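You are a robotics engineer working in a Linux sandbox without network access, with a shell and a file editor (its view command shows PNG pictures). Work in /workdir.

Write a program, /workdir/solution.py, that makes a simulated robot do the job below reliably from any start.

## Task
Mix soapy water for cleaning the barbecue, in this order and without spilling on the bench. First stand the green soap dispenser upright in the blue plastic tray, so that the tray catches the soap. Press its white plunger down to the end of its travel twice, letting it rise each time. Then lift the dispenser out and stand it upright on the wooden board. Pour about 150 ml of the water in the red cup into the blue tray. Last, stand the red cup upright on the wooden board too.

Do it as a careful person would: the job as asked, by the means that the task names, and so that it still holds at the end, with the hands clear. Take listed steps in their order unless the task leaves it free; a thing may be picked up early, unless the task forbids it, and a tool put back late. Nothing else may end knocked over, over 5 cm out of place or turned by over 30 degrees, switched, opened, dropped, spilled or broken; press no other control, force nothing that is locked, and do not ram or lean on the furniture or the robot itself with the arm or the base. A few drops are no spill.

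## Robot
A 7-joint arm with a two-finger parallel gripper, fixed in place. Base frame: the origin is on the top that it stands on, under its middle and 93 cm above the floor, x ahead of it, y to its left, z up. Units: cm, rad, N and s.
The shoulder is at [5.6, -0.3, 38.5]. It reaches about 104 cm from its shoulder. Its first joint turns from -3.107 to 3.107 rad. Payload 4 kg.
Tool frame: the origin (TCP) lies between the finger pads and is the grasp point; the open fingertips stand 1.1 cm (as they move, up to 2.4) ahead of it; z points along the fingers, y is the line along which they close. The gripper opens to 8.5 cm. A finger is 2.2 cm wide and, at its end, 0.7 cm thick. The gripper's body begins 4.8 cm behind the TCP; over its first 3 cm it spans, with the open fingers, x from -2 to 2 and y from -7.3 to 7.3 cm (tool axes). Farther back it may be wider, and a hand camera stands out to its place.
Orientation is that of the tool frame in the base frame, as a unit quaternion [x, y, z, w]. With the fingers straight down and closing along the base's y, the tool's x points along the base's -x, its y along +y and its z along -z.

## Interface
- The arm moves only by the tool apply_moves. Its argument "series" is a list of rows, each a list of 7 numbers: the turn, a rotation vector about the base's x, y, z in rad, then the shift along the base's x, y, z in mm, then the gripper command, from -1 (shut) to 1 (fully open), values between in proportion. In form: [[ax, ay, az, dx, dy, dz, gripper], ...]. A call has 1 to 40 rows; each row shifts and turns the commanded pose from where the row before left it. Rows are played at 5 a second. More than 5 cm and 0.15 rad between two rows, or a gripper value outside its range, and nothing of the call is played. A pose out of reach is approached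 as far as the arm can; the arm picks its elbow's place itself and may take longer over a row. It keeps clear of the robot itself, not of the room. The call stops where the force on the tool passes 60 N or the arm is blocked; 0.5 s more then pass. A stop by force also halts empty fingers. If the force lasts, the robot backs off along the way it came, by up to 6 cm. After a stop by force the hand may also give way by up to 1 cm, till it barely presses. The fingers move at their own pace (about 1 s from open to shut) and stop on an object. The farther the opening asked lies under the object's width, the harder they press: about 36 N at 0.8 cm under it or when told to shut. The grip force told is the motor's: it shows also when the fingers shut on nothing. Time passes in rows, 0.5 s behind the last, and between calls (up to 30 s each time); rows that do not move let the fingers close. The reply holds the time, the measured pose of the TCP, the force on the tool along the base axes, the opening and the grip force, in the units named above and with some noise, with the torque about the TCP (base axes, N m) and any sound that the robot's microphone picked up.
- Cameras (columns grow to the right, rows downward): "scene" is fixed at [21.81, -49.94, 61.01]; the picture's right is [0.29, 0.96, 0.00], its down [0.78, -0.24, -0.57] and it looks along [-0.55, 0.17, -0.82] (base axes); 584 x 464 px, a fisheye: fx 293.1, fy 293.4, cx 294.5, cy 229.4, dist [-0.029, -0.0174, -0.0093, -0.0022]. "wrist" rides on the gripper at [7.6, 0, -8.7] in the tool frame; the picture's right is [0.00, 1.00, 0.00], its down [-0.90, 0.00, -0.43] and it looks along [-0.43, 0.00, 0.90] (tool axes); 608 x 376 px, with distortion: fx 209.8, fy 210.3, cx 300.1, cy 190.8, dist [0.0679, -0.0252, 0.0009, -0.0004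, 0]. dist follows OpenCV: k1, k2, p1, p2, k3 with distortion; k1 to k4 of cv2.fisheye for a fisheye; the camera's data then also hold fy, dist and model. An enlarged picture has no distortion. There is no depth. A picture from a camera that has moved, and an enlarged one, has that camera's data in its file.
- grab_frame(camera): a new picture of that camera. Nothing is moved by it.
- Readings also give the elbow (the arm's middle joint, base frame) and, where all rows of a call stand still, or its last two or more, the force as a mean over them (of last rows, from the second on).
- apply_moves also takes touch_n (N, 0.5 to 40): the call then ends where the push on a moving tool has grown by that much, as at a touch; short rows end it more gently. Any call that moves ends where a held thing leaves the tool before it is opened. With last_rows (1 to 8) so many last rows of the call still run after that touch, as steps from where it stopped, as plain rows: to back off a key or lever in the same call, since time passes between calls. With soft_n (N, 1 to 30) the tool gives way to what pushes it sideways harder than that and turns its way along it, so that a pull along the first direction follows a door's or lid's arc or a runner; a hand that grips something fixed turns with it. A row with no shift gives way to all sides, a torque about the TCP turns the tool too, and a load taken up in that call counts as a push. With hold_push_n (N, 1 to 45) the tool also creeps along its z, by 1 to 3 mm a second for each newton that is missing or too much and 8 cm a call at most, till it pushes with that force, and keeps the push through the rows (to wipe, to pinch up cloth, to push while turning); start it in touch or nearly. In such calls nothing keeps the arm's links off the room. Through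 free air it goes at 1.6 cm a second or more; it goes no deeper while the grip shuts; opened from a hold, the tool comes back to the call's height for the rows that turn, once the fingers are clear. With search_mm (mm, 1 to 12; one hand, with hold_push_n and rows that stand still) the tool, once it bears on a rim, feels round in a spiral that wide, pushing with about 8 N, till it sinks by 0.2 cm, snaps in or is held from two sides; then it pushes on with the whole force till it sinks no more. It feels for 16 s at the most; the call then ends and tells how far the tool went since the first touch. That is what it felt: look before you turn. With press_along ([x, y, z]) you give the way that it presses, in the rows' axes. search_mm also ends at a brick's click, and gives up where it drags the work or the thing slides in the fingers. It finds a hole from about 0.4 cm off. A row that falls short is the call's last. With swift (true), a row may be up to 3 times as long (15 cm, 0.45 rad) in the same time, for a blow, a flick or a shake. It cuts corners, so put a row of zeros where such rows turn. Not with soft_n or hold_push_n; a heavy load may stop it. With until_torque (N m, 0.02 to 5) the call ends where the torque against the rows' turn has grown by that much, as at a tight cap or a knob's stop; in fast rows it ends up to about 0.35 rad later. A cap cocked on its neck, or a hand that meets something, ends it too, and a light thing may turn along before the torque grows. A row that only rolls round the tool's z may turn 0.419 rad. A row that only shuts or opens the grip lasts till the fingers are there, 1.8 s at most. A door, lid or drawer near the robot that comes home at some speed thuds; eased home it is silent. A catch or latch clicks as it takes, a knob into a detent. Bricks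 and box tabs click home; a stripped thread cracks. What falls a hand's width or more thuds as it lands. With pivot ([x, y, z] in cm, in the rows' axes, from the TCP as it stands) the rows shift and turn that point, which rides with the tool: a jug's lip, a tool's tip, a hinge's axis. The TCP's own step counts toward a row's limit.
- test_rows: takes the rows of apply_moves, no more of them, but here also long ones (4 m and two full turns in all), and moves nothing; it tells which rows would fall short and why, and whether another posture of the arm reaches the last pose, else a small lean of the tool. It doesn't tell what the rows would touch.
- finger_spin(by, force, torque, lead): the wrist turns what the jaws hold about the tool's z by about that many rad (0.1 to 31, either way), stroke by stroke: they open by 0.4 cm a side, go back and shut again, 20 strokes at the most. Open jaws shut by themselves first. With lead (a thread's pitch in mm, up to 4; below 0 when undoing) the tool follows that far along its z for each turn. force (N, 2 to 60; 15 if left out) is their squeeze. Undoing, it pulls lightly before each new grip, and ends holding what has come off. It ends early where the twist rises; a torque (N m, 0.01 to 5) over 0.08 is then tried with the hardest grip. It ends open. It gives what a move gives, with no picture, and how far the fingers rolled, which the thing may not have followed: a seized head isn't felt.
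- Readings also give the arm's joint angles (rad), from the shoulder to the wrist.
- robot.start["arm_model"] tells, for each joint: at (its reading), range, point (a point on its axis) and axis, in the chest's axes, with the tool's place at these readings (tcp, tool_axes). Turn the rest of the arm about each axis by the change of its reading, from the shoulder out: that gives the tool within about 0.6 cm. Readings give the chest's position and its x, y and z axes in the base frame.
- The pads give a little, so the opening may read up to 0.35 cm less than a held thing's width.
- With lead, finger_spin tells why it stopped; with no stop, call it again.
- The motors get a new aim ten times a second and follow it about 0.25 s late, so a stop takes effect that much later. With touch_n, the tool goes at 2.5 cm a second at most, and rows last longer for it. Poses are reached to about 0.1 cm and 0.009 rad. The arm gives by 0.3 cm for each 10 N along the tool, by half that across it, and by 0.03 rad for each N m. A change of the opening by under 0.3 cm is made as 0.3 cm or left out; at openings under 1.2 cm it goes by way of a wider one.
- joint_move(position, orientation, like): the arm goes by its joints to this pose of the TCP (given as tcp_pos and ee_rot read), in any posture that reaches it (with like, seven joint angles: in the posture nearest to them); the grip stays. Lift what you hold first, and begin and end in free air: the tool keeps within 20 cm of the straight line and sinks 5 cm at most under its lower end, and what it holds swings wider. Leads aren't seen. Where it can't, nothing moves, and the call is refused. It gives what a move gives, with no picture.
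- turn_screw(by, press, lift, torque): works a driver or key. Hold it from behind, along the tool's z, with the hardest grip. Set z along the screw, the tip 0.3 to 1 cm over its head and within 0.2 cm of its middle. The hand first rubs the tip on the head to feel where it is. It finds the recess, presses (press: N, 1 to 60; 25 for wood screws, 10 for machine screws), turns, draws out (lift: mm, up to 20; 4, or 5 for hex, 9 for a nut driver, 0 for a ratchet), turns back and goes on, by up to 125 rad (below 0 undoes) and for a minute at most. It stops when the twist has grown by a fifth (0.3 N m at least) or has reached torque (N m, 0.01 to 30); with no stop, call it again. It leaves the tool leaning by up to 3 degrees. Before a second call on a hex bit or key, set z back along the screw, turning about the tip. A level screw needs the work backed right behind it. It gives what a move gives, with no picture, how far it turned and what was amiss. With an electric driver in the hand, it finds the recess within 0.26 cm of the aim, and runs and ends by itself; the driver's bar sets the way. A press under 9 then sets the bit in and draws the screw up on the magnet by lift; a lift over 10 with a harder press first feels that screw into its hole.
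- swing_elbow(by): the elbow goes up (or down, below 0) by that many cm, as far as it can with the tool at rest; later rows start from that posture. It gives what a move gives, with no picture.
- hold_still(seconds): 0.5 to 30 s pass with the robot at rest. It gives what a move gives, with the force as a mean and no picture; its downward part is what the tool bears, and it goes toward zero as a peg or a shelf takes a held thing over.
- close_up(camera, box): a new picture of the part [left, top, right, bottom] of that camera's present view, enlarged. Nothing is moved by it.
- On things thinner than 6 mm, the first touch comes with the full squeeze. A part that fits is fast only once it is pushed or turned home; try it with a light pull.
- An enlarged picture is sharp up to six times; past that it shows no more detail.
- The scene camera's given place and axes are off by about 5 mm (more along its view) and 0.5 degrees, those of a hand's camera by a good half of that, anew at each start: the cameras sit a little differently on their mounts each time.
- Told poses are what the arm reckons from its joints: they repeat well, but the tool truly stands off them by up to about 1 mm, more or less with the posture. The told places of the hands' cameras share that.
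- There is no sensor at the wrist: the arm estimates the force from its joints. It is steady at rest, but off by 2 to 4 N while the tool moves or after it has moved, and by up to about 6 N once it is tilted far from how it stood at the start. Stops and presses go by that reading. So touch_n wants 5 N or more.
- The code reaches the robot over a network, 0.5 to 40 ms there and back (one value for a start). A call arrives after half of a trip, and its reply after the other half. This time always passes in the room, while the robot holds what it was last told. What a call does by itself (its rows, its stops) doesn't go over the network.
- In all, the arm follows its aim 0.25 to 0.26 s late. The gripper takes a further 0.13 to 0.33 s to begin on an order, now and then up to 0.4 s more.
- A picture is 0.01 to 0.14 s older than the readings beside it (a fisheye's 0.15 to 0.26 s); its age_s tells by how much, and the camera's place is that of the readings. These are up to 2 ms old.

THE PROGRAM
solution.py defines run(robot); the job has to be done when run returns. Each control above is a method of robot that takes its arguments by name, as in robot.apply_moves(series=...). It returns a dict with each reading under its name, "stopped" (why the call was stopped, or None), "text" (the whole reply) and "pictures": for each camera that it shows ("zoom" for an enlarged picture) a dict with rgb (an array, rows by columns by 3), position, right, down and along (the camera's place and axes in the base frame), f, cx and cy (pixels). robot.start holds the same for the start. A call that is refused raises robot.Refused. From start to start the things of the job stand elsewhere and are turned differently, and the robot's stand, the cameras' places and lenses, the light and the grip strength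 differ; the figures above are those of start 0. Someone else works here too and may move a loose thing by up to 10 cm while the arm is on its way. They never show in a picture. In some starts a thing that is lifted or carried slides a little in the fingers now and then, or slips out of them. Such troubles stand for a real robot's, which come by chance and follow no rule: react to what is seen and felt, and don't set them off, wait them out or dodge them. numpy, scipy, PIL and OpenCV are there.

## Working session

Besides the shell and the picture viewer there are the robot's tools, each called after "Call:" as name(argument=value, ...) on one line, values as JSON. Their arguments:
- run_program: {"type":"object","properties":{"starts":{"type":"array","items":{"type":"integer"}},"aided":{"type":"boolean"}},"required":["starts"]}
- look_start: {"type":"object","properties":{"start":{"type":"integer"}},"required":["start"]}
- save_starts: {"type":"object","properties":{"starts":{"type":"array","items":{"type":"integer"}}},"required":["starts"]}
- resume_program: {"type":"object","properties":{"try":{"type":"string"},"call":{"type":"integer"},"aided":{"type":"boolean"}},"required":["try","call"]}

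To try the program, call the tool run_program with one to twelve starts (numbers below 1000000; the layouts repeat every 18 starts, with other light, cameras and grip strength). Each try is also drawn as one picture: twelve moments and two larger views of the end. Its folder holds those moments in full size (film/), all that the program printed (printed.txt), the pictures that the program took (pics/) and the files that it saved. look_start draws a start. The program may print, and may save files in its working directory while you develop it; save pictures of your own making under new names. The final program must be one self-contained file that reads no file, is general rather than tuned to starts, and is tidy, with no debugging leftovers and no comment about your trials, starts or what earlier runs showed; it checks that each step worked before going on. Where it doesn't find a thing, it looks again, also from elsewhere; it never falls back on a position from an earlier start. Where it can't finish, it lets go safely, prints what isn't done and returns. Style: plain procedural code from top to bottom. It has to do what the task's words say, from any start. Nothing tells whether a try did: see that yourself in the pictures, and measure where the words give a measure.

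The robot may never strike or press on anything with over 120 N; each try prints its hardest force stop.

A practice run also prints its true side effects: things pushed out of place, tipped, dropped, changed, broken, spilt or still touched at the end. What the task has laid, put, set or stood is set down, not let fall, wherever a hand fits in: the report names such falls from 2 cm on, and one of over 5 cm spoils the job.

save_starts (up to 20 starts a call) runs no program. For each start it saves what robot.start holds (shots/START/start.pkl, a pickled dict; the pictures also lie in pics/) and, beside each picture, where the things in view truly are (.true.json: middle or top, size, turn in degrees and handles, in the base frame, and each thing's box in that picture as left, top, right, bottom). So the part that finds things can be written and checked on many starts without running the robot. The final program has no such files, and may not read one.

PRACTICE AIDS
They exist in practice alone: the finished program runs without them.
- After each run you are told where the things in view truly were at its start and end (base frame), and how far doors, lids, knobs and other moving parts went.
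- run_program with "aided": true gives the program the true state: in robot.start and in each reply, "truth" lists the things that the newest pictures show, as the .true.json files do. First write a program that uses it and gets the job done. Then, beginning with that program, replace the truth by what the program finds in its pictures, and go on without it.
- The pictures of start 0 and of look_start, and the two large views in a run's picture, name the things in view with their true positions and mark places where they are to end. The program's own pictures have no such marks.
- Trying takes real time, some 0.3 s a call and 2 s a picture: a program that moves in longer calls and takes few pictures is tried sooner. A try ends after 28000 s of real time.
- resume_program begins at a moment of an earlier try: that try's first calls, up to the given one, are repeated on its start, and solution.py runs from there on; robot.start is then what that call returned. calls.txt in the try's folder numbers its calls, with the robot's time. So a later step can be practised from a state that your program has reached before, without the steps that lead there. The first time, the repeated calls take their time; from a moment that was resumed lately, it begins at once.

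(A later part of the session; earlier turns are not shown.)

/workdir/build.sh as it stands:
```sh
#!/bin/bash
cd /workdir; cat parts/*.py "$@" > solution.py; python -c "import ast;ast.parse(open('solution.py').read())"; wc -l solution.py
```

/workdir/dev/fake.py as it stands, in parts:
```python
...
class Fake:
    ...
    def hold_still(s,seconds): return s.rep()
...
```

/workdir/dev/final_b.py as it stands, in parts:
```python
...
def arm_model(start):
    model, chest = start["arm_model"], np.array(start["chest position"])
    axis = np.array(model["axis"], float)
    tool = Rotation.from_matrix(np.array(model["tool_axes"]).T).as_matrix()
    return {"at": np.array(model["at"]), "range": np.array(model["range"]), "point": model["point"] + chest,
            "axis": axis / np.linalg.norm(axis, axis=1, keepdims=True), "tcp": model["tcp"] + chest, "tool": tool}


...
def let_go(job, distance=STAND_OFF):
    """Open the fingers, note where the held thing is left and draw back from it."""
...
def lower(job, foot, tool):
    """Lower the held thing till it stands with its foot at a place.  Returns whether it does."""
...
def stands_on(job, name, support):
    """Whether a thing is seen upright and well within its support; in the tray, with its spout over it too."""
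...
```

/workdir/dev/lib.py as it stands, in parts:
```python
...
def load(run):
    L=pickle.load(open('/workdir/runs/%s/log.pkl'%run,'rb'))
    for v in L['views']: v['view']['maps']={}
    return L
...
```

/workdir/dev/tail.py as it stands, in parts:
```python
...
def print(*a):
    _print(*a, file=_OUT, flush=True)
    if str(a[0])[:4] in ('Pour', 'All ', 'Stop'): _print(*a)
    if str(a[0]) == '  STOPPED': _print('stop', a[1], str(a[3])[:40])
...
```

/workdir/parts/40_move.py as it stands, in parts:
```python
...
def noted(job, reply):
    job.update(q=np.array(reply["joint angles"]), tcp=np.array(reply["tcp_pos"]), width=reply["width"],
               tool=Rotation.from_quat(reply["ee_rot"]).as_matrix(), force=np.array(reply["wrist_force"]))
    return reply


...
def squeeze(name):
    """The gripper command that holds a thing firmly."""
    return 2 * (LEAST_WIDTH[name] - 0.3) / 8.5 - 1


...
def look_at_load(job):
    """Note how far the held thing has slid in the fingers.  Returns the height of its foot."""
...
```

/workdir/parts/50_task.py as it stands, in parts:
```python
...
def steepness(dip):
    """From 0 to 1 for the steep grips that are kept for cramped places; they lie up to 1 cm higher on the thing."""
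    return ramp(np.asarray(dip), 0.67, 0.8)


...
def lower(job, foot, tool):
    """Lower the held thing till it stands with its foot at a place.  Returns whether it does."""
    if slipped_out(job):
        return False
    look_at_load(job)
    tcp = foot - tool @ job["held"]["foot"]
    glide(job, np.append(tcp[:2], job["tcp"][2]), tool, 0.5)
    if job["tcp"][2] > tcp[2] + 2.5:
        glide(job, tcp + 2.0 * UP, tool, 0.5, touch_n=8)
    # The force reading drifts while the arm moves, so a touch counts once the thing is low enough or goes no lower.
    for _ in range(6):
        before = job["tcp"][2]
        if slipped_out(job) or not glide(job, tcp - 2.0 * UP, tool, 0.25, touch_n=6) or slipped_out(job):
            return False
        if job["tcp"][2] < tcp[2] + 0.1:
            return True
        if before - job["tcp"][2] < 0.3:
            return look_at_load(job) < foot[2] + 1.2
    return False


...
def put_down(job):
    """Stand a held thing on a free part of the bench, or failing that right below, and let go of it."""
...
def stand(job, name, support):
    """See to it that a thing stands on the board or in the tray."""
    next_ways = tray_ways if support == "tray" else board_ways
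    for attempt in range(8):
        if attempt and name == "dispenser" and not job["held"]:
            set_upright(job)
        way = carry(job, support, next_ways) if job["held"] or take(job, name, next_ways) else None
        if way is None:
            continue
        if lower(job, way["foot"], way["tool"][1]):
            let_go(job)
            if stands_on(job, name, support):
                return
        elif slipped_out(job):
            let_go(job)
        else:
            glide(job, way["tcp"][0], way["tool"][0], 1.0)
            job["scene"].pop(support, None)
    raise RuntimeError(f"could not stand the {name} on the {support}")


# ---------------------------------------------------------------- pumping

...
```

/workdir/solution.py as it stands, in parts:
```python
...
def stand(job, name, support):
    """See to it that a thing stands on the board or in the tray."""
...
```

View /workdir/dev/low1051.png

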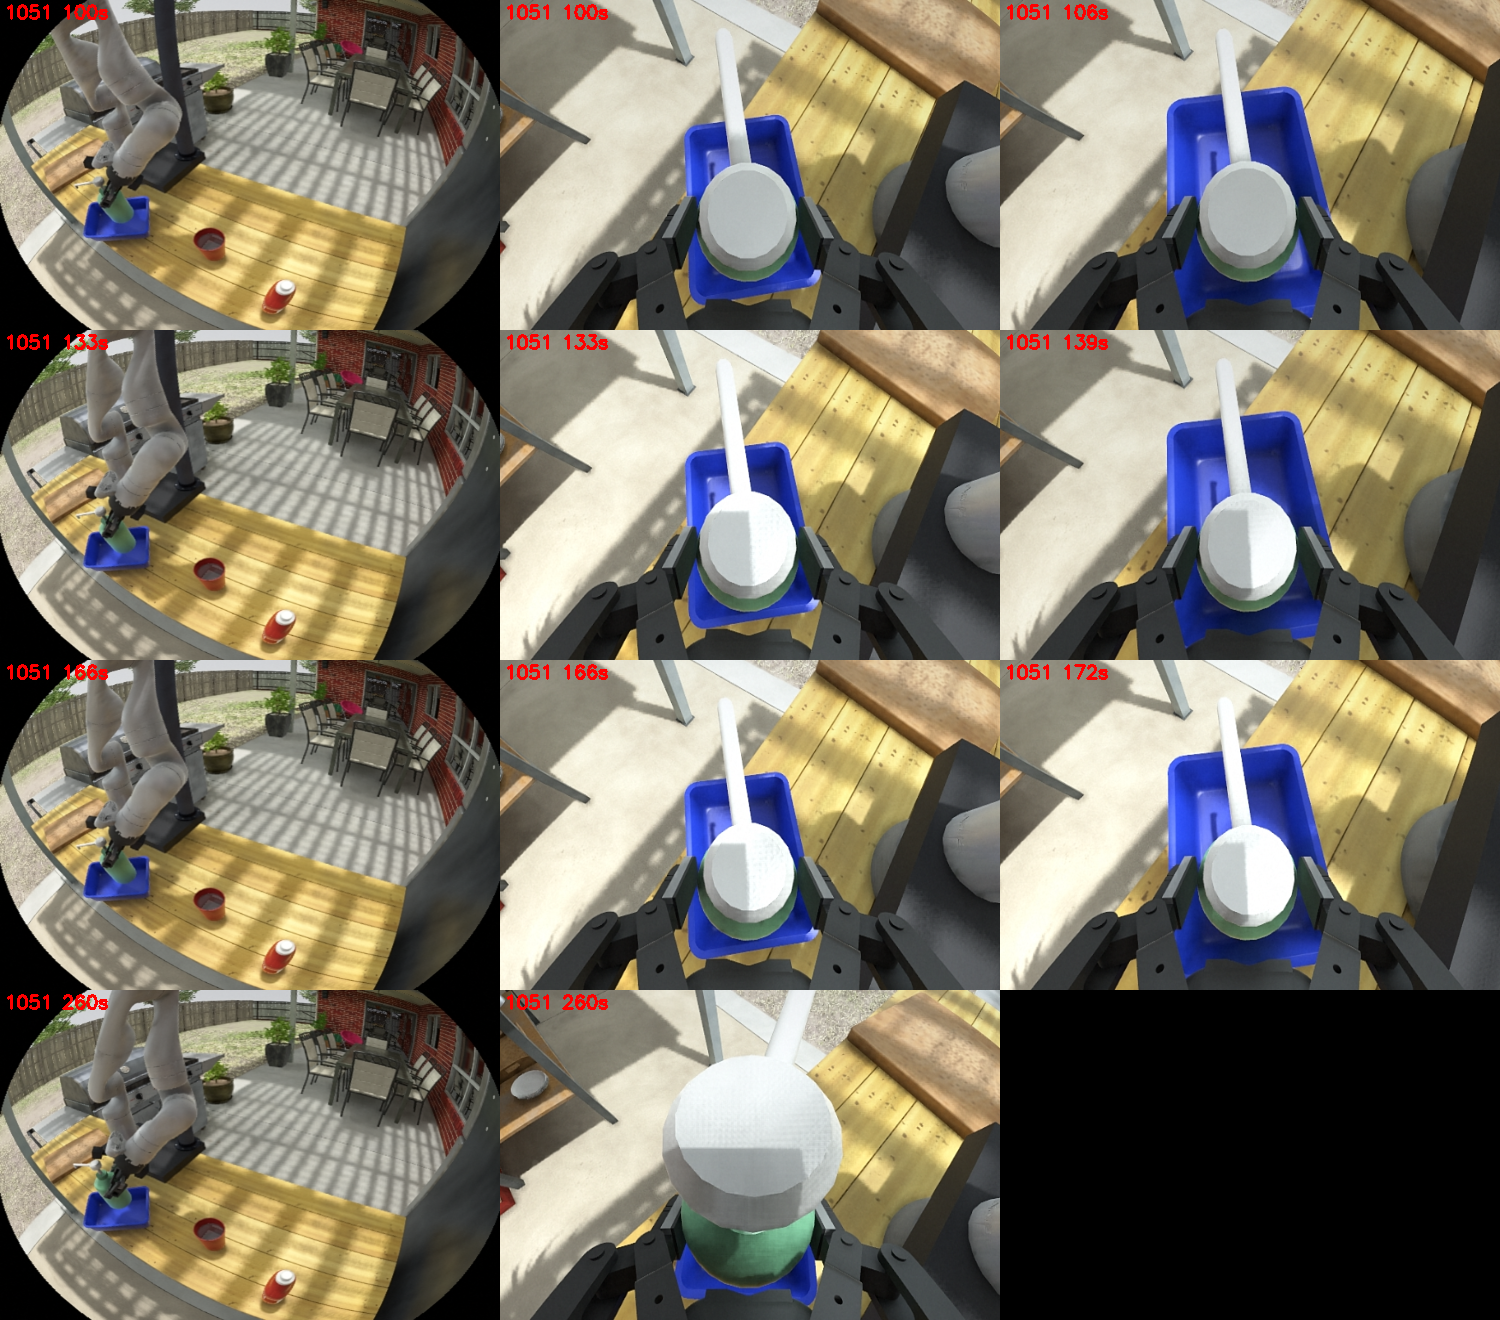

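```bash
cd /workdir && python - <<'E'
p='parts/50_task.py'
s=open(p).read()
def sub(a,b):
    global s
    assert s.count(a)==1,a
    s=s.replace(a,b)
sub('''            return look_at_load(job) < foot[2] + 1.2
''','''            # In a steep grip the plunger can hide from the camera how far the dispenser has slid.
            return look_at_load(job) < foot[2] + (3.5 if steepness(job["held"]["dip"]) else 1.2)
''')
sub('''    """See to it that a thing stands on the board or in the tray."""
    next_ways = tray_ways if support == "tray" else board_ways
''','''    """See to it that a thing stands on the board or in the tray.  If it twice won't go down, it is gripped anew."""
    next_ways, balks = tray_ways if support == "tray" else board_ways, 0
''')
sub('''            job["scene"].pop(support, None)
''','''            job["scene"].pop(support, None)
            balks += 1
            if balks % 2 == 0:
                put_down(job)
''')
open(p,'w').write(s)
E
awk 'length>120{print FILENAME": "FNR}' parts/*.py; cat dev/tail.py | head -70; ./build.sh dev/tail.py
```

```text
# ======== development logging ========
import pickle as _pickle, time as _time, traceback as _tb
np.set_printoptions(linewidth=200, suppress=True, precision=2)
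_OUT = open('debug.txt', 'w'); _print = print
def print(*a):
    _print(*a, file=_OUT, flush=True)
    if str(a[0])[:4] in ('Pour', 'All ', 'Stop'): _print(*a)
    if str(a[0]) == '  STOPPED': _print('stop', a[1], str(a[3])[:40])
_LOG = []; _VIEWS = []; _TRUTH = {}; _JOB = {}
_NAMES = {'board': 'wooden board', 'tray': 'blue plastic tray', 'dispenser': 'dish soap dispenser', 'cup': 'plastic cup', 'bottle': 'washing-up liquid'}
class _Proxy:
    def __init__(s, r):
        s._r = r; s.start = r.start; s.Refused = r.Refused; s.n = 0; s.clock = 0
        for t in r.start.get('truth', []): _TRUTH[t['name']] = t
    def __getattr__(s, name):
        f = getattr(s._r, name)
        def call(**k):
            s.n += 1
            try: r = f(**k)
            except s._r.Refused as e:
                print('  REFUSED', s.n, name, str(e)[:300]); raise
            for t in r.get('truth', []) or []: _TRUTH[t['name']] = t
            s.clock = r.get('clock', s.clock)
            _LOG.append((s.n, name, k, {a: b for a, b in r.items() if a != 'pictures'}))
            if r.get('stopped') and 'as much as was asked' not in r['text']: print('  STOPPED', s.n, name, r['stopped'], r['text'][:300].replace('\n', ' | '))
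            if name == 'joint_move':
                d = np.abs(np.array(r['joint angles']) - k['like']).max()
                if d > 0.25: print('  off plan', s.n, np.array(k['like']), r['joint angles'])
            return r
        return call
def _tag(): return '[%3d %5.1fs]' % (_JOB['job']['robot'].n, _JOB['job']['robot'].clock)
def _err(name, p):
    t = _TRUTH.get(_NAMES.get(name))
    if t is None: return '%s@(%.1f,%.1f)' % (name[:4], p[0], p[1])
    s = '%s(%.2f,%.2f' % (name[:4], p[0] - t['centre'][0], p[1] - t['centre'][1])
    if name in ('tray', 'board'): s += ',%.0f' % np.degrees(wrapped(2 * (p[3] - np.radians(t['yaw']))) / 2)
    if name == 'dispenser': s += ',%.0f' % np.degrees(wrapped(p[3] - np.radians(t['yaw'] - 90)))
    return s + ')'
def _wrap(name, after):
    if name not in globals(): return
    f = globals()[name]
    def g(*a, **k):
        if isinstance(a[0], dict) and 'robot' in a[0]: _JOB['job'] = a[0]
        t = _time.process_time(); r = f(*a, **k); after(r, _time.process_time() - t, *a, **k); return r
    globals()[name] = g
def _keep(r, t, job, *a, **k):
    _VIEWS.append({'view': {a: b for a, b in r.items() if a != 'maps'}, 'truth': dict(_TRUTH), 'n': job['robot'].n, 'q': job['q'], 'width': job['width'],
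                   'things': {a: b.copy() for a, b in job['things'].items()}, 'held': _pickle.loads(_pickle.dumps(job['held'])), 'shift': job['camera_shift']})
_wrap('as_view', _keep)
_wrap('find_things', lambda r, t, job, *a: print(_tag(), 'find', ' '.join(_err(n, p) for n, p in job['things'].items()), '%.1fs' % t))
def _looked(r, t, job, view, wanted):
    old = _VIEWS[-1]['things']; _VIEWS[-1]['wanted'] = wanted
    moved = ' '.join('MOVED ' + _err(n, p) for n, p in job['things'].items() if n != wanted and n in old and np.abs(p - old[n]).max() > 0.01)
    if wanted is None:
        if moved: print(_tag(), 'scene look', moved)
        return
    q = fitted(view, wanted, job['things'][wanted])
    print(_tag(), 'look', _err(wanted, job['things'][wanted]), 'q%.2f s%.2f' % q[1:], 'UNSEEN' if r is None else 'm%.1f' % r, moved)
_wrap('update_things', _looked)
def _short(r):
    if isinstance(r, dict): return {k: round(float(v), 2) for k, v in r.items() if np.ndim(v) == 0 and not isinstance(v, (str, dict))}
    return r
for _n in ('duck', 'lift', 'take', 'carry', 'glimpse', 'lower', 'stands_on', 'stroke', 'close_in', 'pour', 'pump', 'travel', 'stand', 'let_go'):
    _wrap(_n, lambda r, t, job, *a, _n=_n, **k: print(_tag(), _n, [x for x in a if isinstance(x, str)], '->', _short(r), 'tcp', job['tcp'], 'w', job['width'], 'q', job['q'], '%.1fs' % t))
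_wrap('route', lambda r, t, job, goal: r[1] > 0.8 and print(_tag(), 'route', goal, 'cost %.2f %.1fs' % (r[1], t)))
_wrap('stances', lambda r, t, *a, **k: (t > 1.5 or r['cost'].min(initial=50) > 5) and print(_tag(), 'stances n=%d best %.2f %.1fs' % (len(r['cost']), r['cost'].min(initial=50), t)))
_wrap('spout_turn', lambda r, t, *a: print('      spout %.0f clarity %.2f' % (np.degrees(r[0]), r[1])))
_wrap('water_in_cup', lambda r, t, job, way: print(_tag(), 'water', r[0] and round(r[0]), 'lean %.0f' % np.degrees(r[1]), 'true tilt', _TRUTH.get('plastic cup', {}).get('tilt')))
1549 solution.py
```

Call:
run_program(starts=[1051,1024])

```text
start 1051: the program ran to its end; ended at 318 s after 211 calls; force stops 0; side effects: none; picture: runs/040_start1051/film.png
truly, at the start (base frame, cm): dish soap dispenser middle [1.9, 49.2, 6.6], turned 119.0 degrees; blue plastic tray middle [28.1, 13.7, 2.8], turned 132.0 degrees; dish soap pump middle [3.0, 49.8, 16.5], slid to -0.0 (shut 0.0, open 1.3); wooden board middle [17.3, -35.9, 1.1], turned 167.0 degrees; plastic cup middle [21.1, 44.0, 5.0], turned -91.0 degrees
truly, at the end (base frame, cm): dish soap dispenser middle [6.4, -33.8, 8.8], turned -47.0 degrees; blue plastic tray middle [28.1, 13.7, 2.8], turned 132.0 degrees; dish soap pump middle [5.5, -34.6, 18.7], slid to -0.0 (shut 0.0, open 1.3); wooden board middle [17.3, -35.9, 1.1], turned 167.0 degrees; plastic cup middle [22.8, -37.4, 7.2], turned 109.0 degrees
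truly, parts that move: dish soap pump slides from 0 (shut) to 13 (open) mm: -0 at the start, -0 to 13 on the way, -0 at the end
Poured about 151 of 198 ml.
All steps are done.

start 1024: the program ran to its end; ended at 409 s after 258 calls; force stops 0; side effects: none; picture: runs/040_start1024/film.png
truly, at the start (base frame, cm): dish soap dispenser middle [46.2, -18.0, 6.6], turned -17.0 degrees; blue plastic tray middle [49.8, -41.8, 2.8], turned 126.0 degrees; dish soap pump middle [45.8, -19.2, 16.5], slid to -0.0 (shut 0.0, open 1.3); wooden board middle [76.9, -69.3, 1.1], turned 161.0 degrees; plastic cup middle [25.7, -21.3, 5.0], turned -45.0 degrees; washing-up liquid middle [23.3, 12.0, 11.3], turned 45.0 degrees
truly, at the end (base frame, cm): dish soap dispenser middle [73.6, -62.4, 8.8], turned 99.0 degrees; blue plastic tray middle [49.9, -41.8, 2.8], turned 126.0 degrees; dish soap pump middle [74.8, -62.2, 18.7], slid to -0.0 (shut 0.0, open 1.3); wooden board middle [76.9, -69.3, 1.1], turned 161.0 degrees; plastic cup middle [64.6, -70.9, 7.2], turned -168.0 degrees
truly, parts that move: dish soap pump slides from 0 (shut) to 13 (open) mm: -0 at the start, -0 to 13 on the way, -0 at the end; top bench drawer slides from 0 (shut) to 330 (open) mm: 0 at the start, 0 to 0 on the way, 0 at the end
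Poured about 139 of 202 ml.
All steps are done.
```

```bash
cd /workdir && grep -E "lower|lift|take|carry|water|let_go|REFUSED" runs/040_start1051/debug.txt | cut -c1-170; echo; grep -E "lower|lift|take|carry|water|let_go|REFUSED|load" runs/040_start1024/debug.txt | cut -c1-170; tail -25 dev/tail.py
```

```text
[ 55  85.4s] lift [] -> True tcp [ 1.6  49.15 14.12] w 7.38 q [ 1.61  1.1  -0.81  1.71 -1.71 -1.49  0.4 ] 0.1s
[ 55  85.4s] take ['dispenser'] -> True tcp [ 1.6  49.15 14.12] w 7.38 q [ 1.61  1.1  -0.81  1.71 -1.71 -1.49  0.4 ] 1.0s
[ 64  98.5s] carry ['tray'] -> {'dip': 0.84, 'turn': 0.14, 'cost': 0.68} tcp [25.86 16.29 17.51] w 7.38 q [ 1.3   0.69 -0.04  2.2  -2.44 -0.93  0.2 ] 4.3s
[ 68 105.1s] lower [] -> True tcp [25.9  16.38  9.01] w 7.38 q [ 1.34  0.94  0.01  2.18 -2.33 -0.74  0.03] 0.1s
[ 70 109.2s] let_go [] -> None tcp [21.41 23.04 17.97] w 8.5 q [ 1.37  0.74 -0.15  2.   -2.56 -1.12  0.2 ] 0.0s
[105 167.5s] lift [] -> True tcp [25.9  16.44 16.56] w 7.49 q [ 1.16  1.12 -0.4   1.92 -2.33 -1.54 -0.15] 0.0s
[105 167.5s] take ['dispenser'] -> True tcp [25.9  16.44 16.56] w 7.49 q [ 1.16  1.12 -0.4   1.92 -2.33 -1.54 -0.15] 1.3s
[123 187.6s] carry ['board'] -> {'dip': 0.38, 'cost': 1.54} tcp [  6.84 -33.6   14.3 ] w 7.49 q [-1.02  1.22 -0.48  2.19 -1.77 -1.58 -0.31] 4.2s
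[129 193.8s] lower [] -> True tcp [  6.82 -33.59   9.87] w 7.49 q [-0.99  1.33 -0.42  2.13 -1.72 -1.55 -0.36] 0.1s
[131 197.8s] let_go [] -> None tcp [ 16.57 -27.98  14.28] w 8.5 q [-0.79  1.25 -0.59  2.01 -2.01 -1.67 -0.29] 0.0s
[159 242.3s] lift [] -> True tcp [20.79 44.12 12.77] w 7.07 q [ 1.55  1.04 -0.35  1.82 -1.82 -1.27  0.27] 0.1s
[159 242.3s] take ['cup'] -> True tcp [20.79 44.12 12.77] w 7.07 q [ 1.55  1.04 -0.35  1.82 -1.82 -1.27  0.27] 1.2s
[166 250.6s] carry ['tray'] -> {'dip': 0.66, 'heading': 4.71, 'side': 0.79, 'cost': 3.4} tcp [24.52 17.75 15.19] w 7.07 q [ 0.61  1.22 -0.92  1.78 -2.33 -1.69 -0.45] 1.2s
[169 252.6s] water 198 lean -0 true tilt None
[176 271.5s] water 47 lean -0 true tilt None
[194 295.2s] carry ['board'] -> {'dip': 0.66, 'cost': 1.19} tcp [ 23.05 -37.3   13.8 ] w 7.07 q [-0.89  1.07 -0.43  1.67 -2.11 -1.45  0.2 ] 5.2s
[200 301.4s] lower [] -> True tcp [ 23.09 -37.32   9.46] w 7.07 q [-0.89  1.16 -0.41  1.64 -2.08 -1.41  0.16] 0.1s
[202 305.5s] let_go [] -> None tcp [ 32.   -34.13  16.96] w 8.5 q [-0.74  1.08 -0.47  1.44 -2.23 -1.63  0.27] 0.0s

[ 43  72.0s] load grip 11.0 foot z 2.1
[ 43  72.0s] lift [] -> False tcp [ 46.35 -17.92  13.09] w 7.36 q [-0.14  1.17 -0.39  1.49 -2.1  -1.56  0.27] 0.1s
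[ 44  72.0s] load grip 11.3 foot z 1.8
[ 46  75.5s] lower [] -> True tcp [ 46.34 -17.95  11.31] w 7.36 q [-0.13  1.2  -0.38  1.48 -2.1  -1.54  0.25] 0.1s
[ 48  79.6s] let_go [] -> None tcp [51.37 -9.17 17.84] w 8.52 q [ 0.02  1.16 -0.42  1.24 -2.21 -1.76  0.36] 0.0s
[ 48  79.6s] take ['dispenser'] -> False tcp [51.37 -9.17 17.84] w 8.52 q [ 0.02  1.16 -0.42  1.24 -2.21 -1.76  0.36] 1.2s
[ 86 143.3s] load grip 7.5 foot z 5.6
[ 86 143.3s] lift [] -> True tcp [ 46.54 -17.89  13.1 ] w 7.44 q [-0.14  1.17 -0.39  1.48 -2.1  -1.56  0.27] 0.1s
[ 86 143.3s] take ['dispenser'] -> True tcp [ 46.54 -17.89  13.1 ] w 7.44 q [-0.14  1.17 -0.39  1.48 -2.1  -1.56  0.27] 0.9s
[ 98 157.8s] carry ['tray'] -> {'dip': 0.58, 'turn': 0.17, 'cost': 0.95} tcp [ 47.97 -38.93  16.41] w 7.4 q [-0.36  0.92 -0.01  2.05 -1.11 -0.92  0.19] 1.2s
[ 99 157.8s] load grip 8.1 foot z 8.3
[102 164.4s] lower [] -> True tcp [ 47.92 -38.77   8.53] w 7.4 q [-0.36  1.12 -0.01  1.99 -1.02 -0.98  0.04] 0.1s
[104 168.5s] let_go [] -> None tcp [ 45.85 -28.91  15.17] w 8.52 q [-0.18  0.94 -0.1   2.18 -1.26 -1.06  0.06] 0.0s
[146 234.3s] load grip 7.6 foot z 8.8
[146 234.3s] lift [] -> True tcp [ 48.45 -38.87  16.42] w 7.52 q [-0.28  1.11  0.02  1.34 -2.13 -1.26  0.71] 0.1s
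[146 234.3s] take ['dispenser'] -> True tcp [ 48.45 -38.87  16.42] w 7.52 q [-0.28  1.11  0.02  1.34 -2.13 -1.26  0.71] 0.8s
[160 254.5s] carry ['board'] -> {'dip': 0.58, 'cost': 5.16} tcp [ 73.28 -62.15  14.31] w 7.48 q [-1.1   1.56 -1.19  0.89 -0.96 -0.5   2.09] 2.7s
[161 254.5s] load grip 7.7 foot z 6.6
[164 260.1s] lower [] -> True tcp [ 73.25 -62.13   9.93] w 7.48 q [-1.1   1.63 -1.18  0.86 -0.84 -0.46  2.  ] 0.1s
[166 265.1s] let_go [] -> None tcp [ 65.58 -55.75  16.36] w 8.52 q [-1.32  1.5  -1.25  1.41 -0.65 -0.74  1.76] 0.0s
[187 297.6s] load grip 7.3 foot z 5.5
[187 297.6s] lift [] -> True tcp [ 25.62 -21.52  12.81] w 7.0 q [-1.56  1.1  -0.5   1.71 -0.04  1.19  2.56] 0.1s
[187 297.6s] take ['cup'] -> True tcp [ 25.62 -21.52  12.81] w 7.0 q [-1.56  1.1  -0.5   1.71 -0.04  1.19  2.56] 1.1s
[197 308.6s] carry ['tray'] -> {'dip': 0.66, 'heading': 0.52, 'side': 0.0, 'cost': 4.47} tcp [ 45.13 -44.48  15.19] w 7.0 q [-1.49  1.18 -0.46  1.25 -0.54  1.05  2.12] 1.
[199 310.8s] load grip 7.3 foot z 7.9
[200 310.8s] water 202 lean 0 true tilt None
[206 329.8s] load grip 7.1 foot z 8.1
[207 329.8s] water 69 lean -2 true tilt None
[213 348.8s] load grip 6.7 foot z 8.4
[214 348.8s] water 63 lean -6 true tilt None
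[225 360.9s] load grip 6.0 foot z 7.9
[247 392.4s] carry ['board'] -> {'dip': 0.66, 'cost': 2.44} tcp [ 63.98 -70.57  12.75] w 6.64 q [-0.61  1.53  1.21  0.83  1.01 -0.75 -1.99] 5.2s
[248 392.4s] load grip 5.7 foot z 7.1
[251 398.2s] lower [] -> True tcp [ 63.9  -70.27   7.89] w 6.64 q [-0.62  1.6   1.19  0.8   0.94 -0.71 -1.92] 0.1s
[253 402.4s] let_go [] -> None tcp [ 56.6  -64.05  15.23] w 8.52 q [-0.46  1.4   1.2   1.36  0.85 -0.96 -1.63] 0.0s
    if isinstance(r, dict): return {k: round(float(v), 2) for k, v in r.items() if np.ndim(v) == 0 and not isinstance(v, (str, dict))}
    return r
for _n in ('duck', 'lift', 'take', 'carry', 'glimpse', 'lower', 'stands_on', 'stroke', 'close_in', 'pour', 'pump', 'travel', 'stand', 'let_go'):
    _wrap(_n, lambda r, t, job, *a, _n=_n, **k: print(_tag(), _n, [x for x in a if isinstance(x, str)], '->', _short(r), 'tcp', job['tcp'], 'w', job['width'], 'q', job['q'], '%.1fs' % t))
_wrap('route', lambda r, t, job, goal: r[1] > 0.8 and print(_tag(), 'route', goal, 'cost %.2f %.1fs' % (r[1], t)))
_wrap('stances', lambda r, t, *a, **k: (t > 1.5 or r['cost'].min(initial=50) > 5) and print(_tag(), 'stances n=%d best %.2f %.1fs' % (len(r['cost']), r['cost'].min(initial=50), t)))
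_wrap('spout_turn', lambda r, t, *a: print('      spout %.0f clarity %.2f' % (np.degrees(r[0]), r[1])))
_wrap('water_in_cup', lambda r, t, job, way: print(_tag(), 'water', r[0] and round(r[0]), 'lean %.0f' % np.degrees(r[1]), 'true tilt', _TRUTH.get('plastic cup', {}).get('tilt')))
def _load(r, t, job):
    h = job['held']; T = _TRUTH.get(_NAMES[h['name']])
    print(_tag(), 'load grip %.1f foot z %.1f' % (-h['foot'] @ h['axes'][:, 2], r), *(('true %.1f tilt' % T['foot_top_z'][0], T['tilt']) if T else ()))
_wrap('look_at_load', _load)
_wrap('tip', lambda r, t, job, way, tilt: print(_tag(), 'tip %.1f' % np.degrees(tilt)))
_wrap('scene_shift', lambda r, t, job, name, view: print(_tag(), 'scene', name, r if r is None else '%.1f' % r))
def _lying(r, t, *a, **k):
    T, P = _TRUTH.get('dish soap dispenser'), _TRUTH.get('dish soap pump')
    print('   toppled', r[0], r[1], 'q%.2f %.1fs' % (r[2], t), *(('true', T['centre'], T['tilt'], 'pump', P and P['centre']) if T else ()))
_wrap('toppled_pose', _lying)
_wrap('set_upright', lambda r, t, job: print(_tag(), 'set_upright', r))
#EXTRA
_run = run
def run(robot):
    try: _run(_Proxy(robot))
    except Exception: print(_tb.format_exc()); _print(_tb.format_exc()[-300:])
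    _pickle.dump({'log': _LOG, 'views': _VIEWS, 'arm_model': robot.start['arm_model'], 'chest position': robot.start['chest position']}, open('log.pkl', 'wb'))
```

```bash
cd /workdir && grep -E "tip |water" runs/040_start1024/debug.txt; python - <<'E'
import pickle,numpy as np,cv2,glob
L=pickle.load(open('/workdir/runs/040_start1024/log.pkl','rb'))
for n,name,k,r in L['log']:
    if 196<=n<=252 and (n<216 or n%5==0): print(n,name,r['clock'],r['tcp_pos'],r['width'],r['grip_force'],r['wrist_force'],r.get('stopped'))
ims=[cv2.resize(v['view']['rgb'],(400,300))[...,::-1] for v in L['views'] if v['n'] in (199,200,206,207,213,214,225,248)]
print(len(ims))
while len(ims)%4: ims.append(0*ims[0])
cv2.imwrite('/workdir/dev/cup1024.png',np.vstack([np.hstack(ims[i:i+4]) for i in range(0,len(ims),4)]))
E
```

```text
[200 310.8s] water 202 lean 0 true tilt None
[204 327.8s] tip 72.8
[207 329.8s] water 69 lean -2 true tilt None
[211 346.8s] tip 76.6
[214 348.8s] water 63 lean -6 true tilt None
196 joint_move 308.6 [45.13, -44.48, 15.19] 7.0 32.8 [-2.4, 0.8, 0.9] NoneTraceback (most recent call last):
  File "<stdin>", line 4, in <module>
KeyError: 'clock'
```

View /workdir/dev/cup1024.png

```text
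The path /workdir/dev/cup1024.png does not exist. Please provide a valid path.
```

```bash
cd /workdir && python - <<'E'
import pickle,numpy as np,cv2,glob
L=pickle.load(open('/workdir/runs/040_start1024/log.pkl','rb'))
for n,name,k,r in L['log']:
    if 196<=n<=252 and (n<222 or n%5==0) and 'width' in r and 'clock' in r: print(n,name,r['clock'],r['tcp_pos'],r['width'],r['grip_force'],r['wrist_force'],r['moment'],r.get('stopped'))
ims=[cv2.resize(v['view']['rgb'],(400,300))[...,::-1] for v in L['views'] if v['n'] in (199,200,206,207,213,214,225,248)]
print(len(ims))
while len(ims)%4: ims.append(0*ims[0])
cv2.imwrite('/workdir/dev/cup1024.png',np.vstack([np.hstack(ims[i:i+4]) for i in range(0,len(ims),4)]))
E
```

```text
196 joint_move 308.6 [45.13, -44.48, 15.19] 7.0 32.8 [-2.4, 0.8, 0.9] [-0.03, 0.09, -0.35] None
198 hold_still 310.8 [45.16, -44.48, 15.19] 7.0 32.8 [-1.9, 0.7, 1.0] [-0.02, 0.14, -0.3] None
201 apply_moves 312.5 [44.95, -44.59, 15.25] 7.0 32.5 [-0.8, 0.3, 0.6] [0.04, 0.12, -0.12] None
202 apply_moves 320.0 [45.25, -44.39, 14.07] 6.96 32.5 [-2.3, 0.6, -0.6] [0.05, -0.23, 0.3] None
203 hold_still 323.5 [45.22, -44.36, 14.07] 6.96 32.5 [-2.3, 0.7, -0.3] [0.06, -0.25, 0.32] None
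204 apply_moves 327.8 [44.99, -44.57, 15.23] 6.96 32.9 [-1.8, 0.1, 0.7] [0.07, -0.01, -0.14] None
205 hold_still 329.8 [44.99, -44.54, 15.21] 6.96 33.1 [-1.9, 0.1, 0.8] [0.08, 0.01, -0.12] None
208 apply_moves 331.5 [45.02, -44.57, 15.13] 6.96 33.4 [-1.1, -0.6, 1.4] [0.11, 0.15, -0.09] None
209 apply_moves 339.0 [45.2, -44.33, 13.51] 6.92 32.7 [-1.8, 0.9, -2.1] [-0.03, -0.15, 0.19] None
210 hold_still 342.5 [45.25, -44.32, 13.55] 6.92 32.9 [-1.5, 1.4, -1.6] [-0.1, -0.17, 0.18] None
211 apply_moves 346.8 [44.9, -44.5, 15.12] 6.92 32.7 [-1.9, 0.1, 3.2] [0.01, 0.12, -0.28] None
212 hold_still 348.8 [44.9, -44.5, 15.12] 6.92 32.5 [-1.9, 0.1, 3.3] [0.02, 0.13, -0.27] None
217 joint_move 352.3 [52.53, -44.91, 15.03] 6.92 32.8 [-2.6, -0.3, 1.4] [0.02, -0.1, -0.15] None
218 joint_move 353.5 [59.37, -45.43, 14.89] 6.92 33.0 [-1.4, -0.1, 2.1] [0.12, 0.26, -0.08] None
219 joint_move 355.0 [67.59, -46.16, 14.76] 6.92 32.8 [-2.7, 0.3, 1.8] [-0.02, 0.08, -0.18] None
220 joint_move 356.4 [75.55, -47.55, 14.59] 6.8 32.6 [-2.5, 1.2, 1.0] [0.09, -0.08, -0.06] None
221 joint_move 358.1 [80.28, -47.66, 14.41] 6.76 32.8 [-1.9, -0.5, -0.5] [0.17, -0.05, 0.0] None
230 joint_move 370.7 [55.31, -58.54, 11.77] 6.76 33.1 [-1.8, 0.9, -2.6] [-0.06, -0.36, 0.34] None
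235 joint_move 377.1 [67.37, -49.43, 12.23] 6.76 32.7 [-1.7, 1.7, 0.3] [-0.02, -0.21, 0.04] None
240 joint_move 383.2 [60.98, -49.63, 14.12] 6.68 33.0 [-1.5, 0.9, -1.3] [0.05, -0.18, 0.03] None
245 joint_move 390.6 [63.91, -68.53, 12.86] 6.68 32.9 [-2.5, 0.9, -0.6] [-0.03, -0.11, 0.0] None
250 apply_moves 395.3 [63.65, -70.29, 9.73] 6.64 32.8 [-1.3, 0.5, 1.0] [0.31, -0.02, 0.05] None
8
```

View /workdir/dev/cup1024.png

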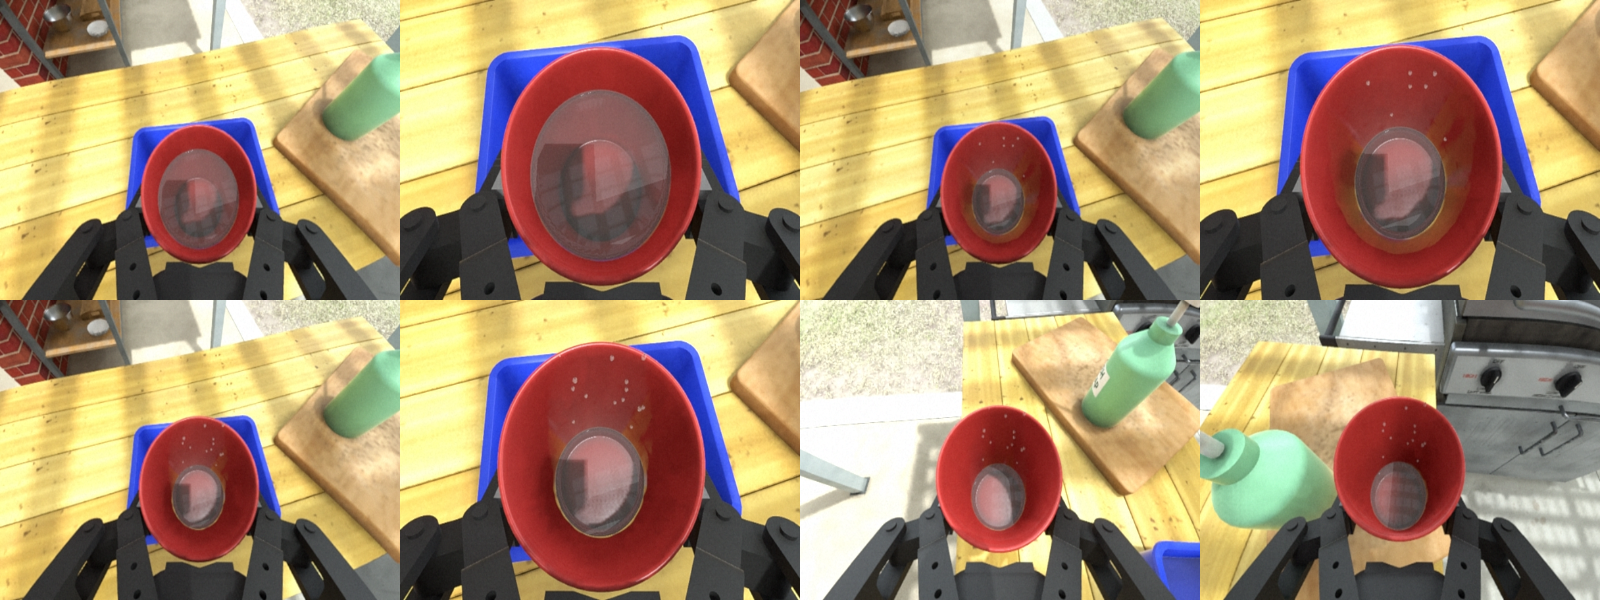

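```bash
cd /workdir && python - <<'E'
import pickle,numpy as np
L=pickle.load(open('runs/040_start1051/log.pkl','rb'))
v=[v for v in L['views'] if v['n']<=64][-1]
print(v['n'],v['held']['dip'],v['held']['turn'],v['held']['foot'],{k:np.round(p,1).tolist() for k,p in v['things'].items()})
st={'things':v['things'],'held':v['held'],'shift':v['shift'],'arm_model':L['arm_model'],'chest position':L['chest position']}
t=open('dev/tail.py').read()
extra='''
import base64 as _b
_ST=_pickle.loads(_b.b64decode(%r))
def run(robot):
    job={"robot":robot,"arm":arm_model(_ST),"things":_ST['things'],"scene":{},"held":_ST['held'],"grip":squeeze("dispenser"),
         "camera_shift":_ST['shift'],"dice":np.random.default_rng(0)}
    _JOB['job']=job
    noted(job,robot.hold_still(seconds=0.5))
    foot=np.append((job["tcp"]+job["tool"]@job["held"]["foot"])[:2],0.4)
    ok=lower(job,foot,job["tool"]); _print("lower",ok,job["tcp"])
    if ok:
        let_go(job); _print("stands",stands_on(job,"dispenser","tray"))
''' % __import__('base64').b64encode(pickle.dumps(st))
open('dev/tail_r1.py','w').write(t.replace('#EXTRA',extra))
E
./build.sh dev/tail_r1.py
```

```text
64 0.8377580409572782 0.1396263401595464 [-5.49486041 -0.04281657  6.6502858 ] {'bench': [14.0, 12.0, 0.0, 1.6], 'tray': [28.3, 13.7, 0.0, 2.3], 'board': [17.2, -36.0, 0.0, 2.9], 'cup': [21.3, 43.9, 0.0, 0.0], 'bottle': [28.5, 64.8, 0.0, 0.0]}
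1561 solution.py
```

Call:
resume_program(try="039_start1051", call=61)

```text
start 1051: the program ran to its end; ended at 113 s after 10 calls; force stops 0; side effects: none; picture: runs/041_start1051/film.png
truly, at the start (base frame, cm): dish soap dispenser middle [1.9, 49.2, 6.6], turned 119.0 degrees; blue plastic tray middle [28.1, 13.7, 2.8], turned 132.0 degrees; dish soap pump middle [3.0, 49.8, 16.5], slid to -0.0 (shut 0.0, open 1.3); wooden board middle [17.3, -35.9, 1.1], turned 167.0 degrees; plastic cup middle [21.1, 44.0, 5.0], turned -91.0 degrees
truly, at the end (base frame, cm): dish soap dispenser middle [26.2, 16.1, 7.0], turned 42.0 degrees; blue plastic tray middle [28.1, 13.7, 2.8], turned 132.0 degrees; dish soap pump middle [27.0, 15.2, 16.9], slid to -0.0 (shut 0.0, open 1.3); wooden board middle [17.3, -35.9, 1.1], turned 167.0 degrees; plastic cup middle [21.1, 44.0, 5.0], turned -91.0 degrees
truly, parts that move: dish soap pump slides from 0 (shut) to 13 (open) mm: -0 at the start, -0 to -0 on the way, -0 at the end
lower True [26.03 16.31 11.54]
stands True
```

```bash
cd /workdir && python - <<'E'
t=open('dev/tail_r1.py').read()
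a=t.index('    foot=np.append((job["tcp"]'); b=t.index('_run = run')
t=t[:a]+'    stand(job,"dispenser","tray"); _print("stood")\n'+t[b:]
open('dev/tail_r2.py','w').write(t)
E
./build.sh dev/tail_r2.py; sed -i 's/(3.5 if steepness(job\["held"\]\["dip"\]) else 1.2)/1.2/' solution.py; grep -n "foot\[2\] + 1.2" solution.py
```

```text
1557 solution.py
1105:            return look_at_load(job) < foot[2] + 1.2
```

Call:
resume_program(try="039_start1051", call=61)

```text
start 1051: the program ran to its end; ended at 232 s after 86 calls; force stops 0; side effects: soap bottle tipped; soap bottle on the floor; spilled 5 ml or g; picture: runs/042_start1051/film.png
truly, at the start (base frame, cm): dish soap dispenser middle [1.9, 49.2, 6.6], turned 119.0 degrees; blue plastic tray middle [28.1, 13.7, 2.8], turned 132.0 degrees; dish soap pump middle [3.0, 49.8, 16.5], slid to -0.0 (shut 0.0, open 1.3); wooden board middle [17.3, -35.9, 1.1], turned 167.0 degrees; plastic cup middle [21.1, 44.0, 5.0], turned -91.0 degrees
truly, at the end (base frame, cm): dish soap dispenser middle [108.7, -10.2, -89.2], turned -115.0 degrees; blue plastic tray middle [26.4, 14.5, 2.8], turned 136.0 degrees; dish soap pump middle [99.2, -7.1, -89.8], slid to -0.0 (shut 0.0, open 1.3); wooden board middle [17.3, -35.9, 1.1], turned 167.0 degrees; plastic cup middle [20.6, 45.1, 5.0], turned -88.0 degrees; washing-up liquid middle [28.5, 65.0, 11.3], turned 0.0 degrees
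truly, parts that move: dish soap pump slides from 0 (shut) to 13 (open) mm: -0 at the start, -0 to 1.5 on the way, -0 at the end
stop 24 the held thing left the tool; the comman
ion.py", line 1311, in set_upright
    survey(job, [picture(job, "scene"), picture(job)])
    ~~~~~~^^^^^^^^^^^^^^^^^^^^^^^^^^^^^^^^^^^^^^^^^^^^
  File "solution.py", line 887, in survey
    raise RuntimeError("did not find the " + " and the ".join(missing))
RuntimeError: did not find the dispenser
```

```bash
cd /workdir && grep -E "lower|lift|take|carry|let_go|REFUSED|load|set_up|stand" runs/042_start1051/debug.txt | cut -c1-130
```

```text
[ 13 115.0s] load grip 8.6 foot z 5.4
[ 26 140.6s] let_go [] -> None tcp [23.29 35.49 24.87] w 8.5 q [ 0.97  1.   -0.86  1.4  -2.35 -1.83  0.01] 0.0s
[ 26 140.6s] carry ['tray'] -> None tcp [23.29 35.49 24.87] w 8.5 q [ 0.97  1.   -0.86  1.4  -2.35 -1.83  0.01] 15.7s
    stand(job,"dispenser","tray"); _print("stood")
  File "solution.py", line 1159, in stand
    set_upright(job)
  File "solution.py", line 1311, in set_upright
```

View /workdir/runs/042_start1051/film.png

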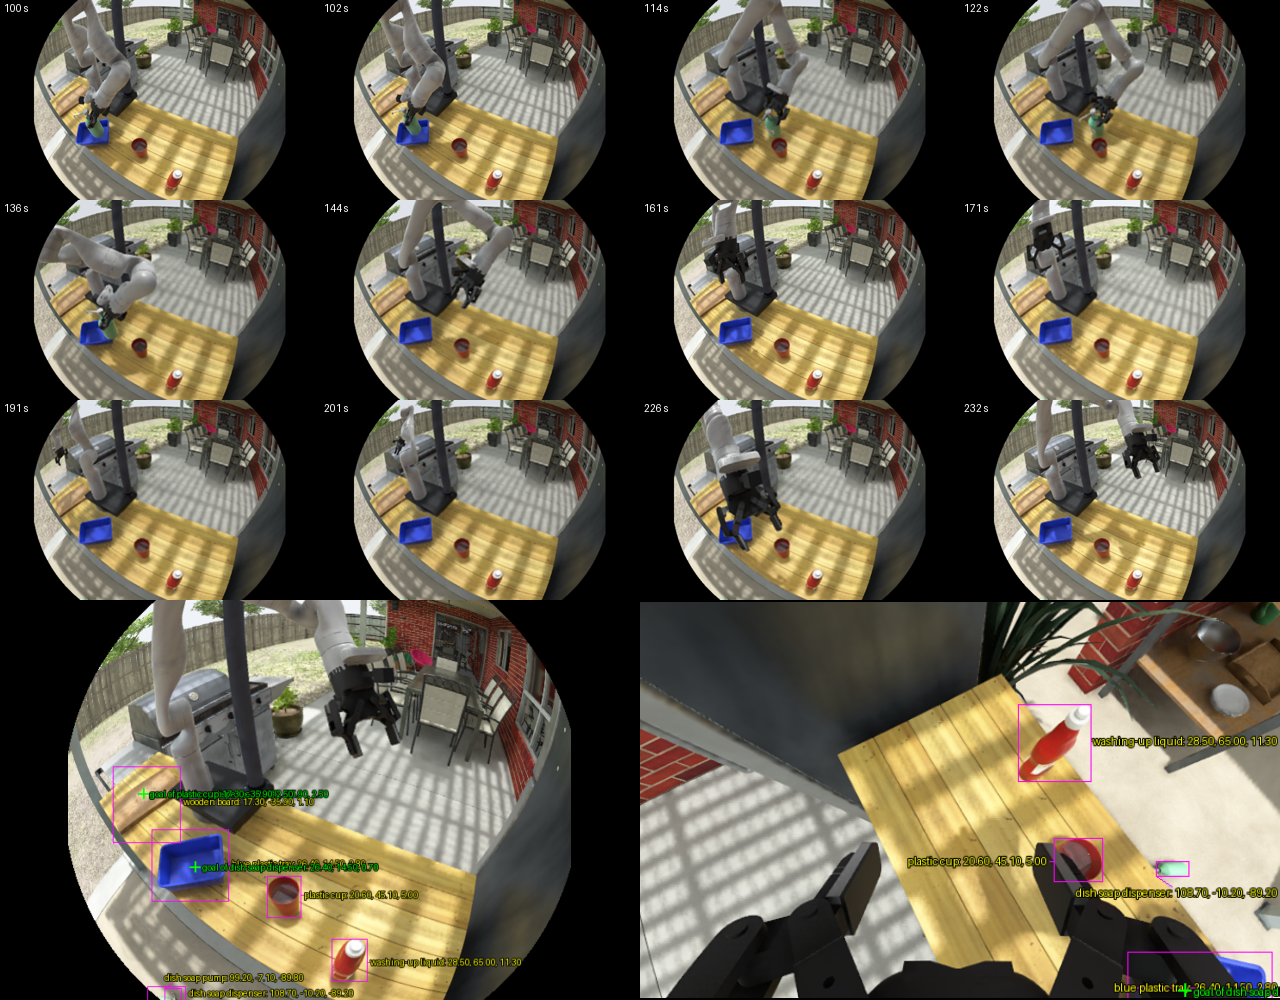

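```bash
cd /workdir && head -24 runs/042_start1051/debug.txt | cut -c1-260; python - <<'E'
import pickle,numpy as np,cv2,glob
L=pickle.load(open('/workdir/runs/042_start1051/log.pkl','rb'))
for n,name,k,r in L['log'][:28]:
    if 'clock' in r: print(n,name,r['clock'],r['tcp_pos'],r['width'],r['grip_force'],r['wrist_force'],r.get('stopped'), r.get('sound'))
E
```

```text
[  2 101.5s] scene tray None
[  3 101.5s] route [ 1.61  0.89 -0.45  2.   -2.09 -1.18  0.11] cost 1.73 1.2s
[  3 101.5s] route [ 1.09  0.98 -0.45  1.68 -2.24 -1.34  0.22] cost 1.95 1.1s
[  3 101.5s] route [ 1.61  0.89 -0.45  2.   -2.09 -1.18  0.11] cost 2.99 1.3s
[  3 101.5s] route [ 0.77  1.43 -1.29  1.51 -2.34 -1.71 -0.98] cost 1.16 1.2s
[  9 113.7s] travel [] -> {'cost': 2.11} tcp [12.56 34.43 13.98] w 7.35 q [ 1.61  0.89 -0.45  2.   -2.09 -1.18  0.11] 5.0s
[ 10 113.7s] look tray@(26.3,16.1) q0.99 s0.73 m3.1 
[ 12 115.0s] look tray@(26.3,16.1) q0.99 s0.73 m0.0 
[ 12 115.0s] glimpse ['tray'] -> True tcp [12.59 34.43 13.98] w 7.35 q [ 1.61  0.89 -0.45  2.   -2.09 -1.18  0.11] 5.4s
[ 13 115.0s] load grip 8.6 foot z 5.4
[ 13 115.0s] route [ 1.09  0.76 -0.45  2.14 -2.32 -1.15 -0.01] cost 3.35 1.2s
[ 13 115.0s] route [ 1.41  0.7   0.    2.15 -2.53 -0.95  0.25] cost 3.25 1.3s
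[ 13 115.0s] route [ 1.09  0.76 -0.45  2.14 -2.32 -1.15 -0.01] cost 3.35 1.2s
[ 13 115.0s] route [ 0.74  1.22 -1.27  2.26 -2.   -1.79 -0.45] cost 1.87 1.2s
[ 19 128.0s] travel [] -> {'dip': 0.84, 'turn': 0.14, 'cost': 1.89} tcp [23.59 18.48 17.52] w 7.35 q [ 0.76  1.15 -1.2   2.26 -2.   -1.7  -0.4 ] 4.9s
[ 20 128.0s] scene tray 2.5
[ 21 128.0s] route [ 1.39  1.11 -0.89  1.89 -1.92 -1.56 -0.  ] cost 2.89 1.2s
[ 21 128.0s] route [ 1.17  1.19 -0.89  1.56 -2.5  -1.56 -0.54] cost 2.07 1.3s
[ 21 128.0s] route [-1.39  1.39 -1.28  1.96 -2.37 -1.43 -1.22] cost 2.62 1.2s
[ 21 128.0s] route [ 1.38  1.    0.    1.44 -2.47 -1.2   0.64] cost 2.15 1.3s
  STOPPED 24 joint_move the held thing left the tool; the commanded pose is now the measured one clock: 137.3 | tcp_pos: [25.42, 30.63, 18.99] | ee_rot: [0.777, -0.519, 0.296, 0.199] | wrist_force: [1.7, -0.7, -0.1] | moment: [0.07, 0.11, -0.15] | width: 6.65 
[ 24 137.3s] travel [] -> None tcp [25.42 30.63 18.99] w 6.65 q [ 0.85  1.07 -0.9   1.6  -2.25 -1.7  -0.1 ] 5.1s
[ 24 137.3s] glimpse ['tray'] -> False tcp [25.42 30.63 18.99] w 6.65 q [ 0.85  1.07 -0.9   1.6  -2.25 -1.7  -0.1 ] 5.2s
[ 24 137.3s] travel [] -> None tcp [25.42 30.63 18.99] w 6.65 q [ 0.85  1.07 -0.9   1.6  -2.25 -1.7  -0.1 ] 0.0s
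1 hold_still 101.5 [26.02, 16.36, 17.54] 7.35 20.8 [1.5, -1.3, -5.6] None None
4 joint_move 107.8 [21.3, 23.6, 15.99] 7.35 20.5 [2.9, -1.8, -1.9] None None
5 joint_move 108.9 [15.71, 28.35, 14.45] 7.35 20.9 [2.5, -1.7, -3.7] None None
6 joint_move 110.1 [8.9, 32.0, 12.66] 7.35 20.8 [3.2, -0.3, -4.6] None None
7 joint_move 111.4 [17.46, 32.09, 11.96] 7.35 20.8 [1.8, 0.4, -4.3] None None
8 joint_move 112.8 [13.74, 34.23, 14.0] 7.35 20.9 [3.7, 1.3, -5.7] None None
9 joint_move 113.7 [12.56, 34.43, 13.98] 7.35 20.6 [3.4, 0.9, -5.6] None None
11 hold_still 115.0 [12.59, 34.43, 13.98] 7.35 20.7 [3.5, 1.0, -5.6] None None
14 joint_move 121.6 [11.05, 35.68, 13.29] 7.35 20.6 [3.5, -1.3, -4.4] None None
15 joint_move 122.9 [8.3, 31.5, 16.56] 7.35 20.9 [2.6, 0.1, -5.7] None None
16 joint_move 124.2 [10.8, 29.49, 18.0] 7.35 20.4 [0.8, 0.0, -5.1] None None
17 joint_move 125.7 [17.07, 25.52, 18.55] 7.35 20.6 [0.2, 0.5, -4.6] None None
18 joint_move 127.0 [21.92, 20.49, 17.89] 7.35 20.8 [0.7, 1.0, -5.4] None None
19 joint_move 128.0 [23.59, 18.48, 17.52] 7.35 20.2 [1.8, 0.6, -5.1] None None
22 joint_move 134.6 [22.06, 22.11, 18.75] 7.35 20.4 [2.9, -2.8, -5.9] None None
23 joint_move 136.1 [22.67, 27.38, 19.63] 7.35 20.4 [2.1, -3.2, -5.0] None None
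24 joint_move 137.3 [25.42, 30.63, 18.99] 6.65 0.0 [1.7, -0.7, -0.1] the held thing left the tool; the commanded pose is now the measured one None
25 apply_moves 138.9 [25.32, 30.6, 18.91] 8.5 0.1 [1.6, -0.6, 0.8] None None
26 apply_moves 140.6 [23.29, 35.49, 24.87] 8.5 0.1 [0.8, -3.0, -1.5] None None
27 joint_move 142.5 [13.32, 38.71, 26.28] 8.5 0.0 [3.9, -1.9, -1.0] None None
28 joint_move 143.6 [10.19, 39.2, 27.03] 8.5 0.0 [3.6, -1.1, -1.0] None None
```

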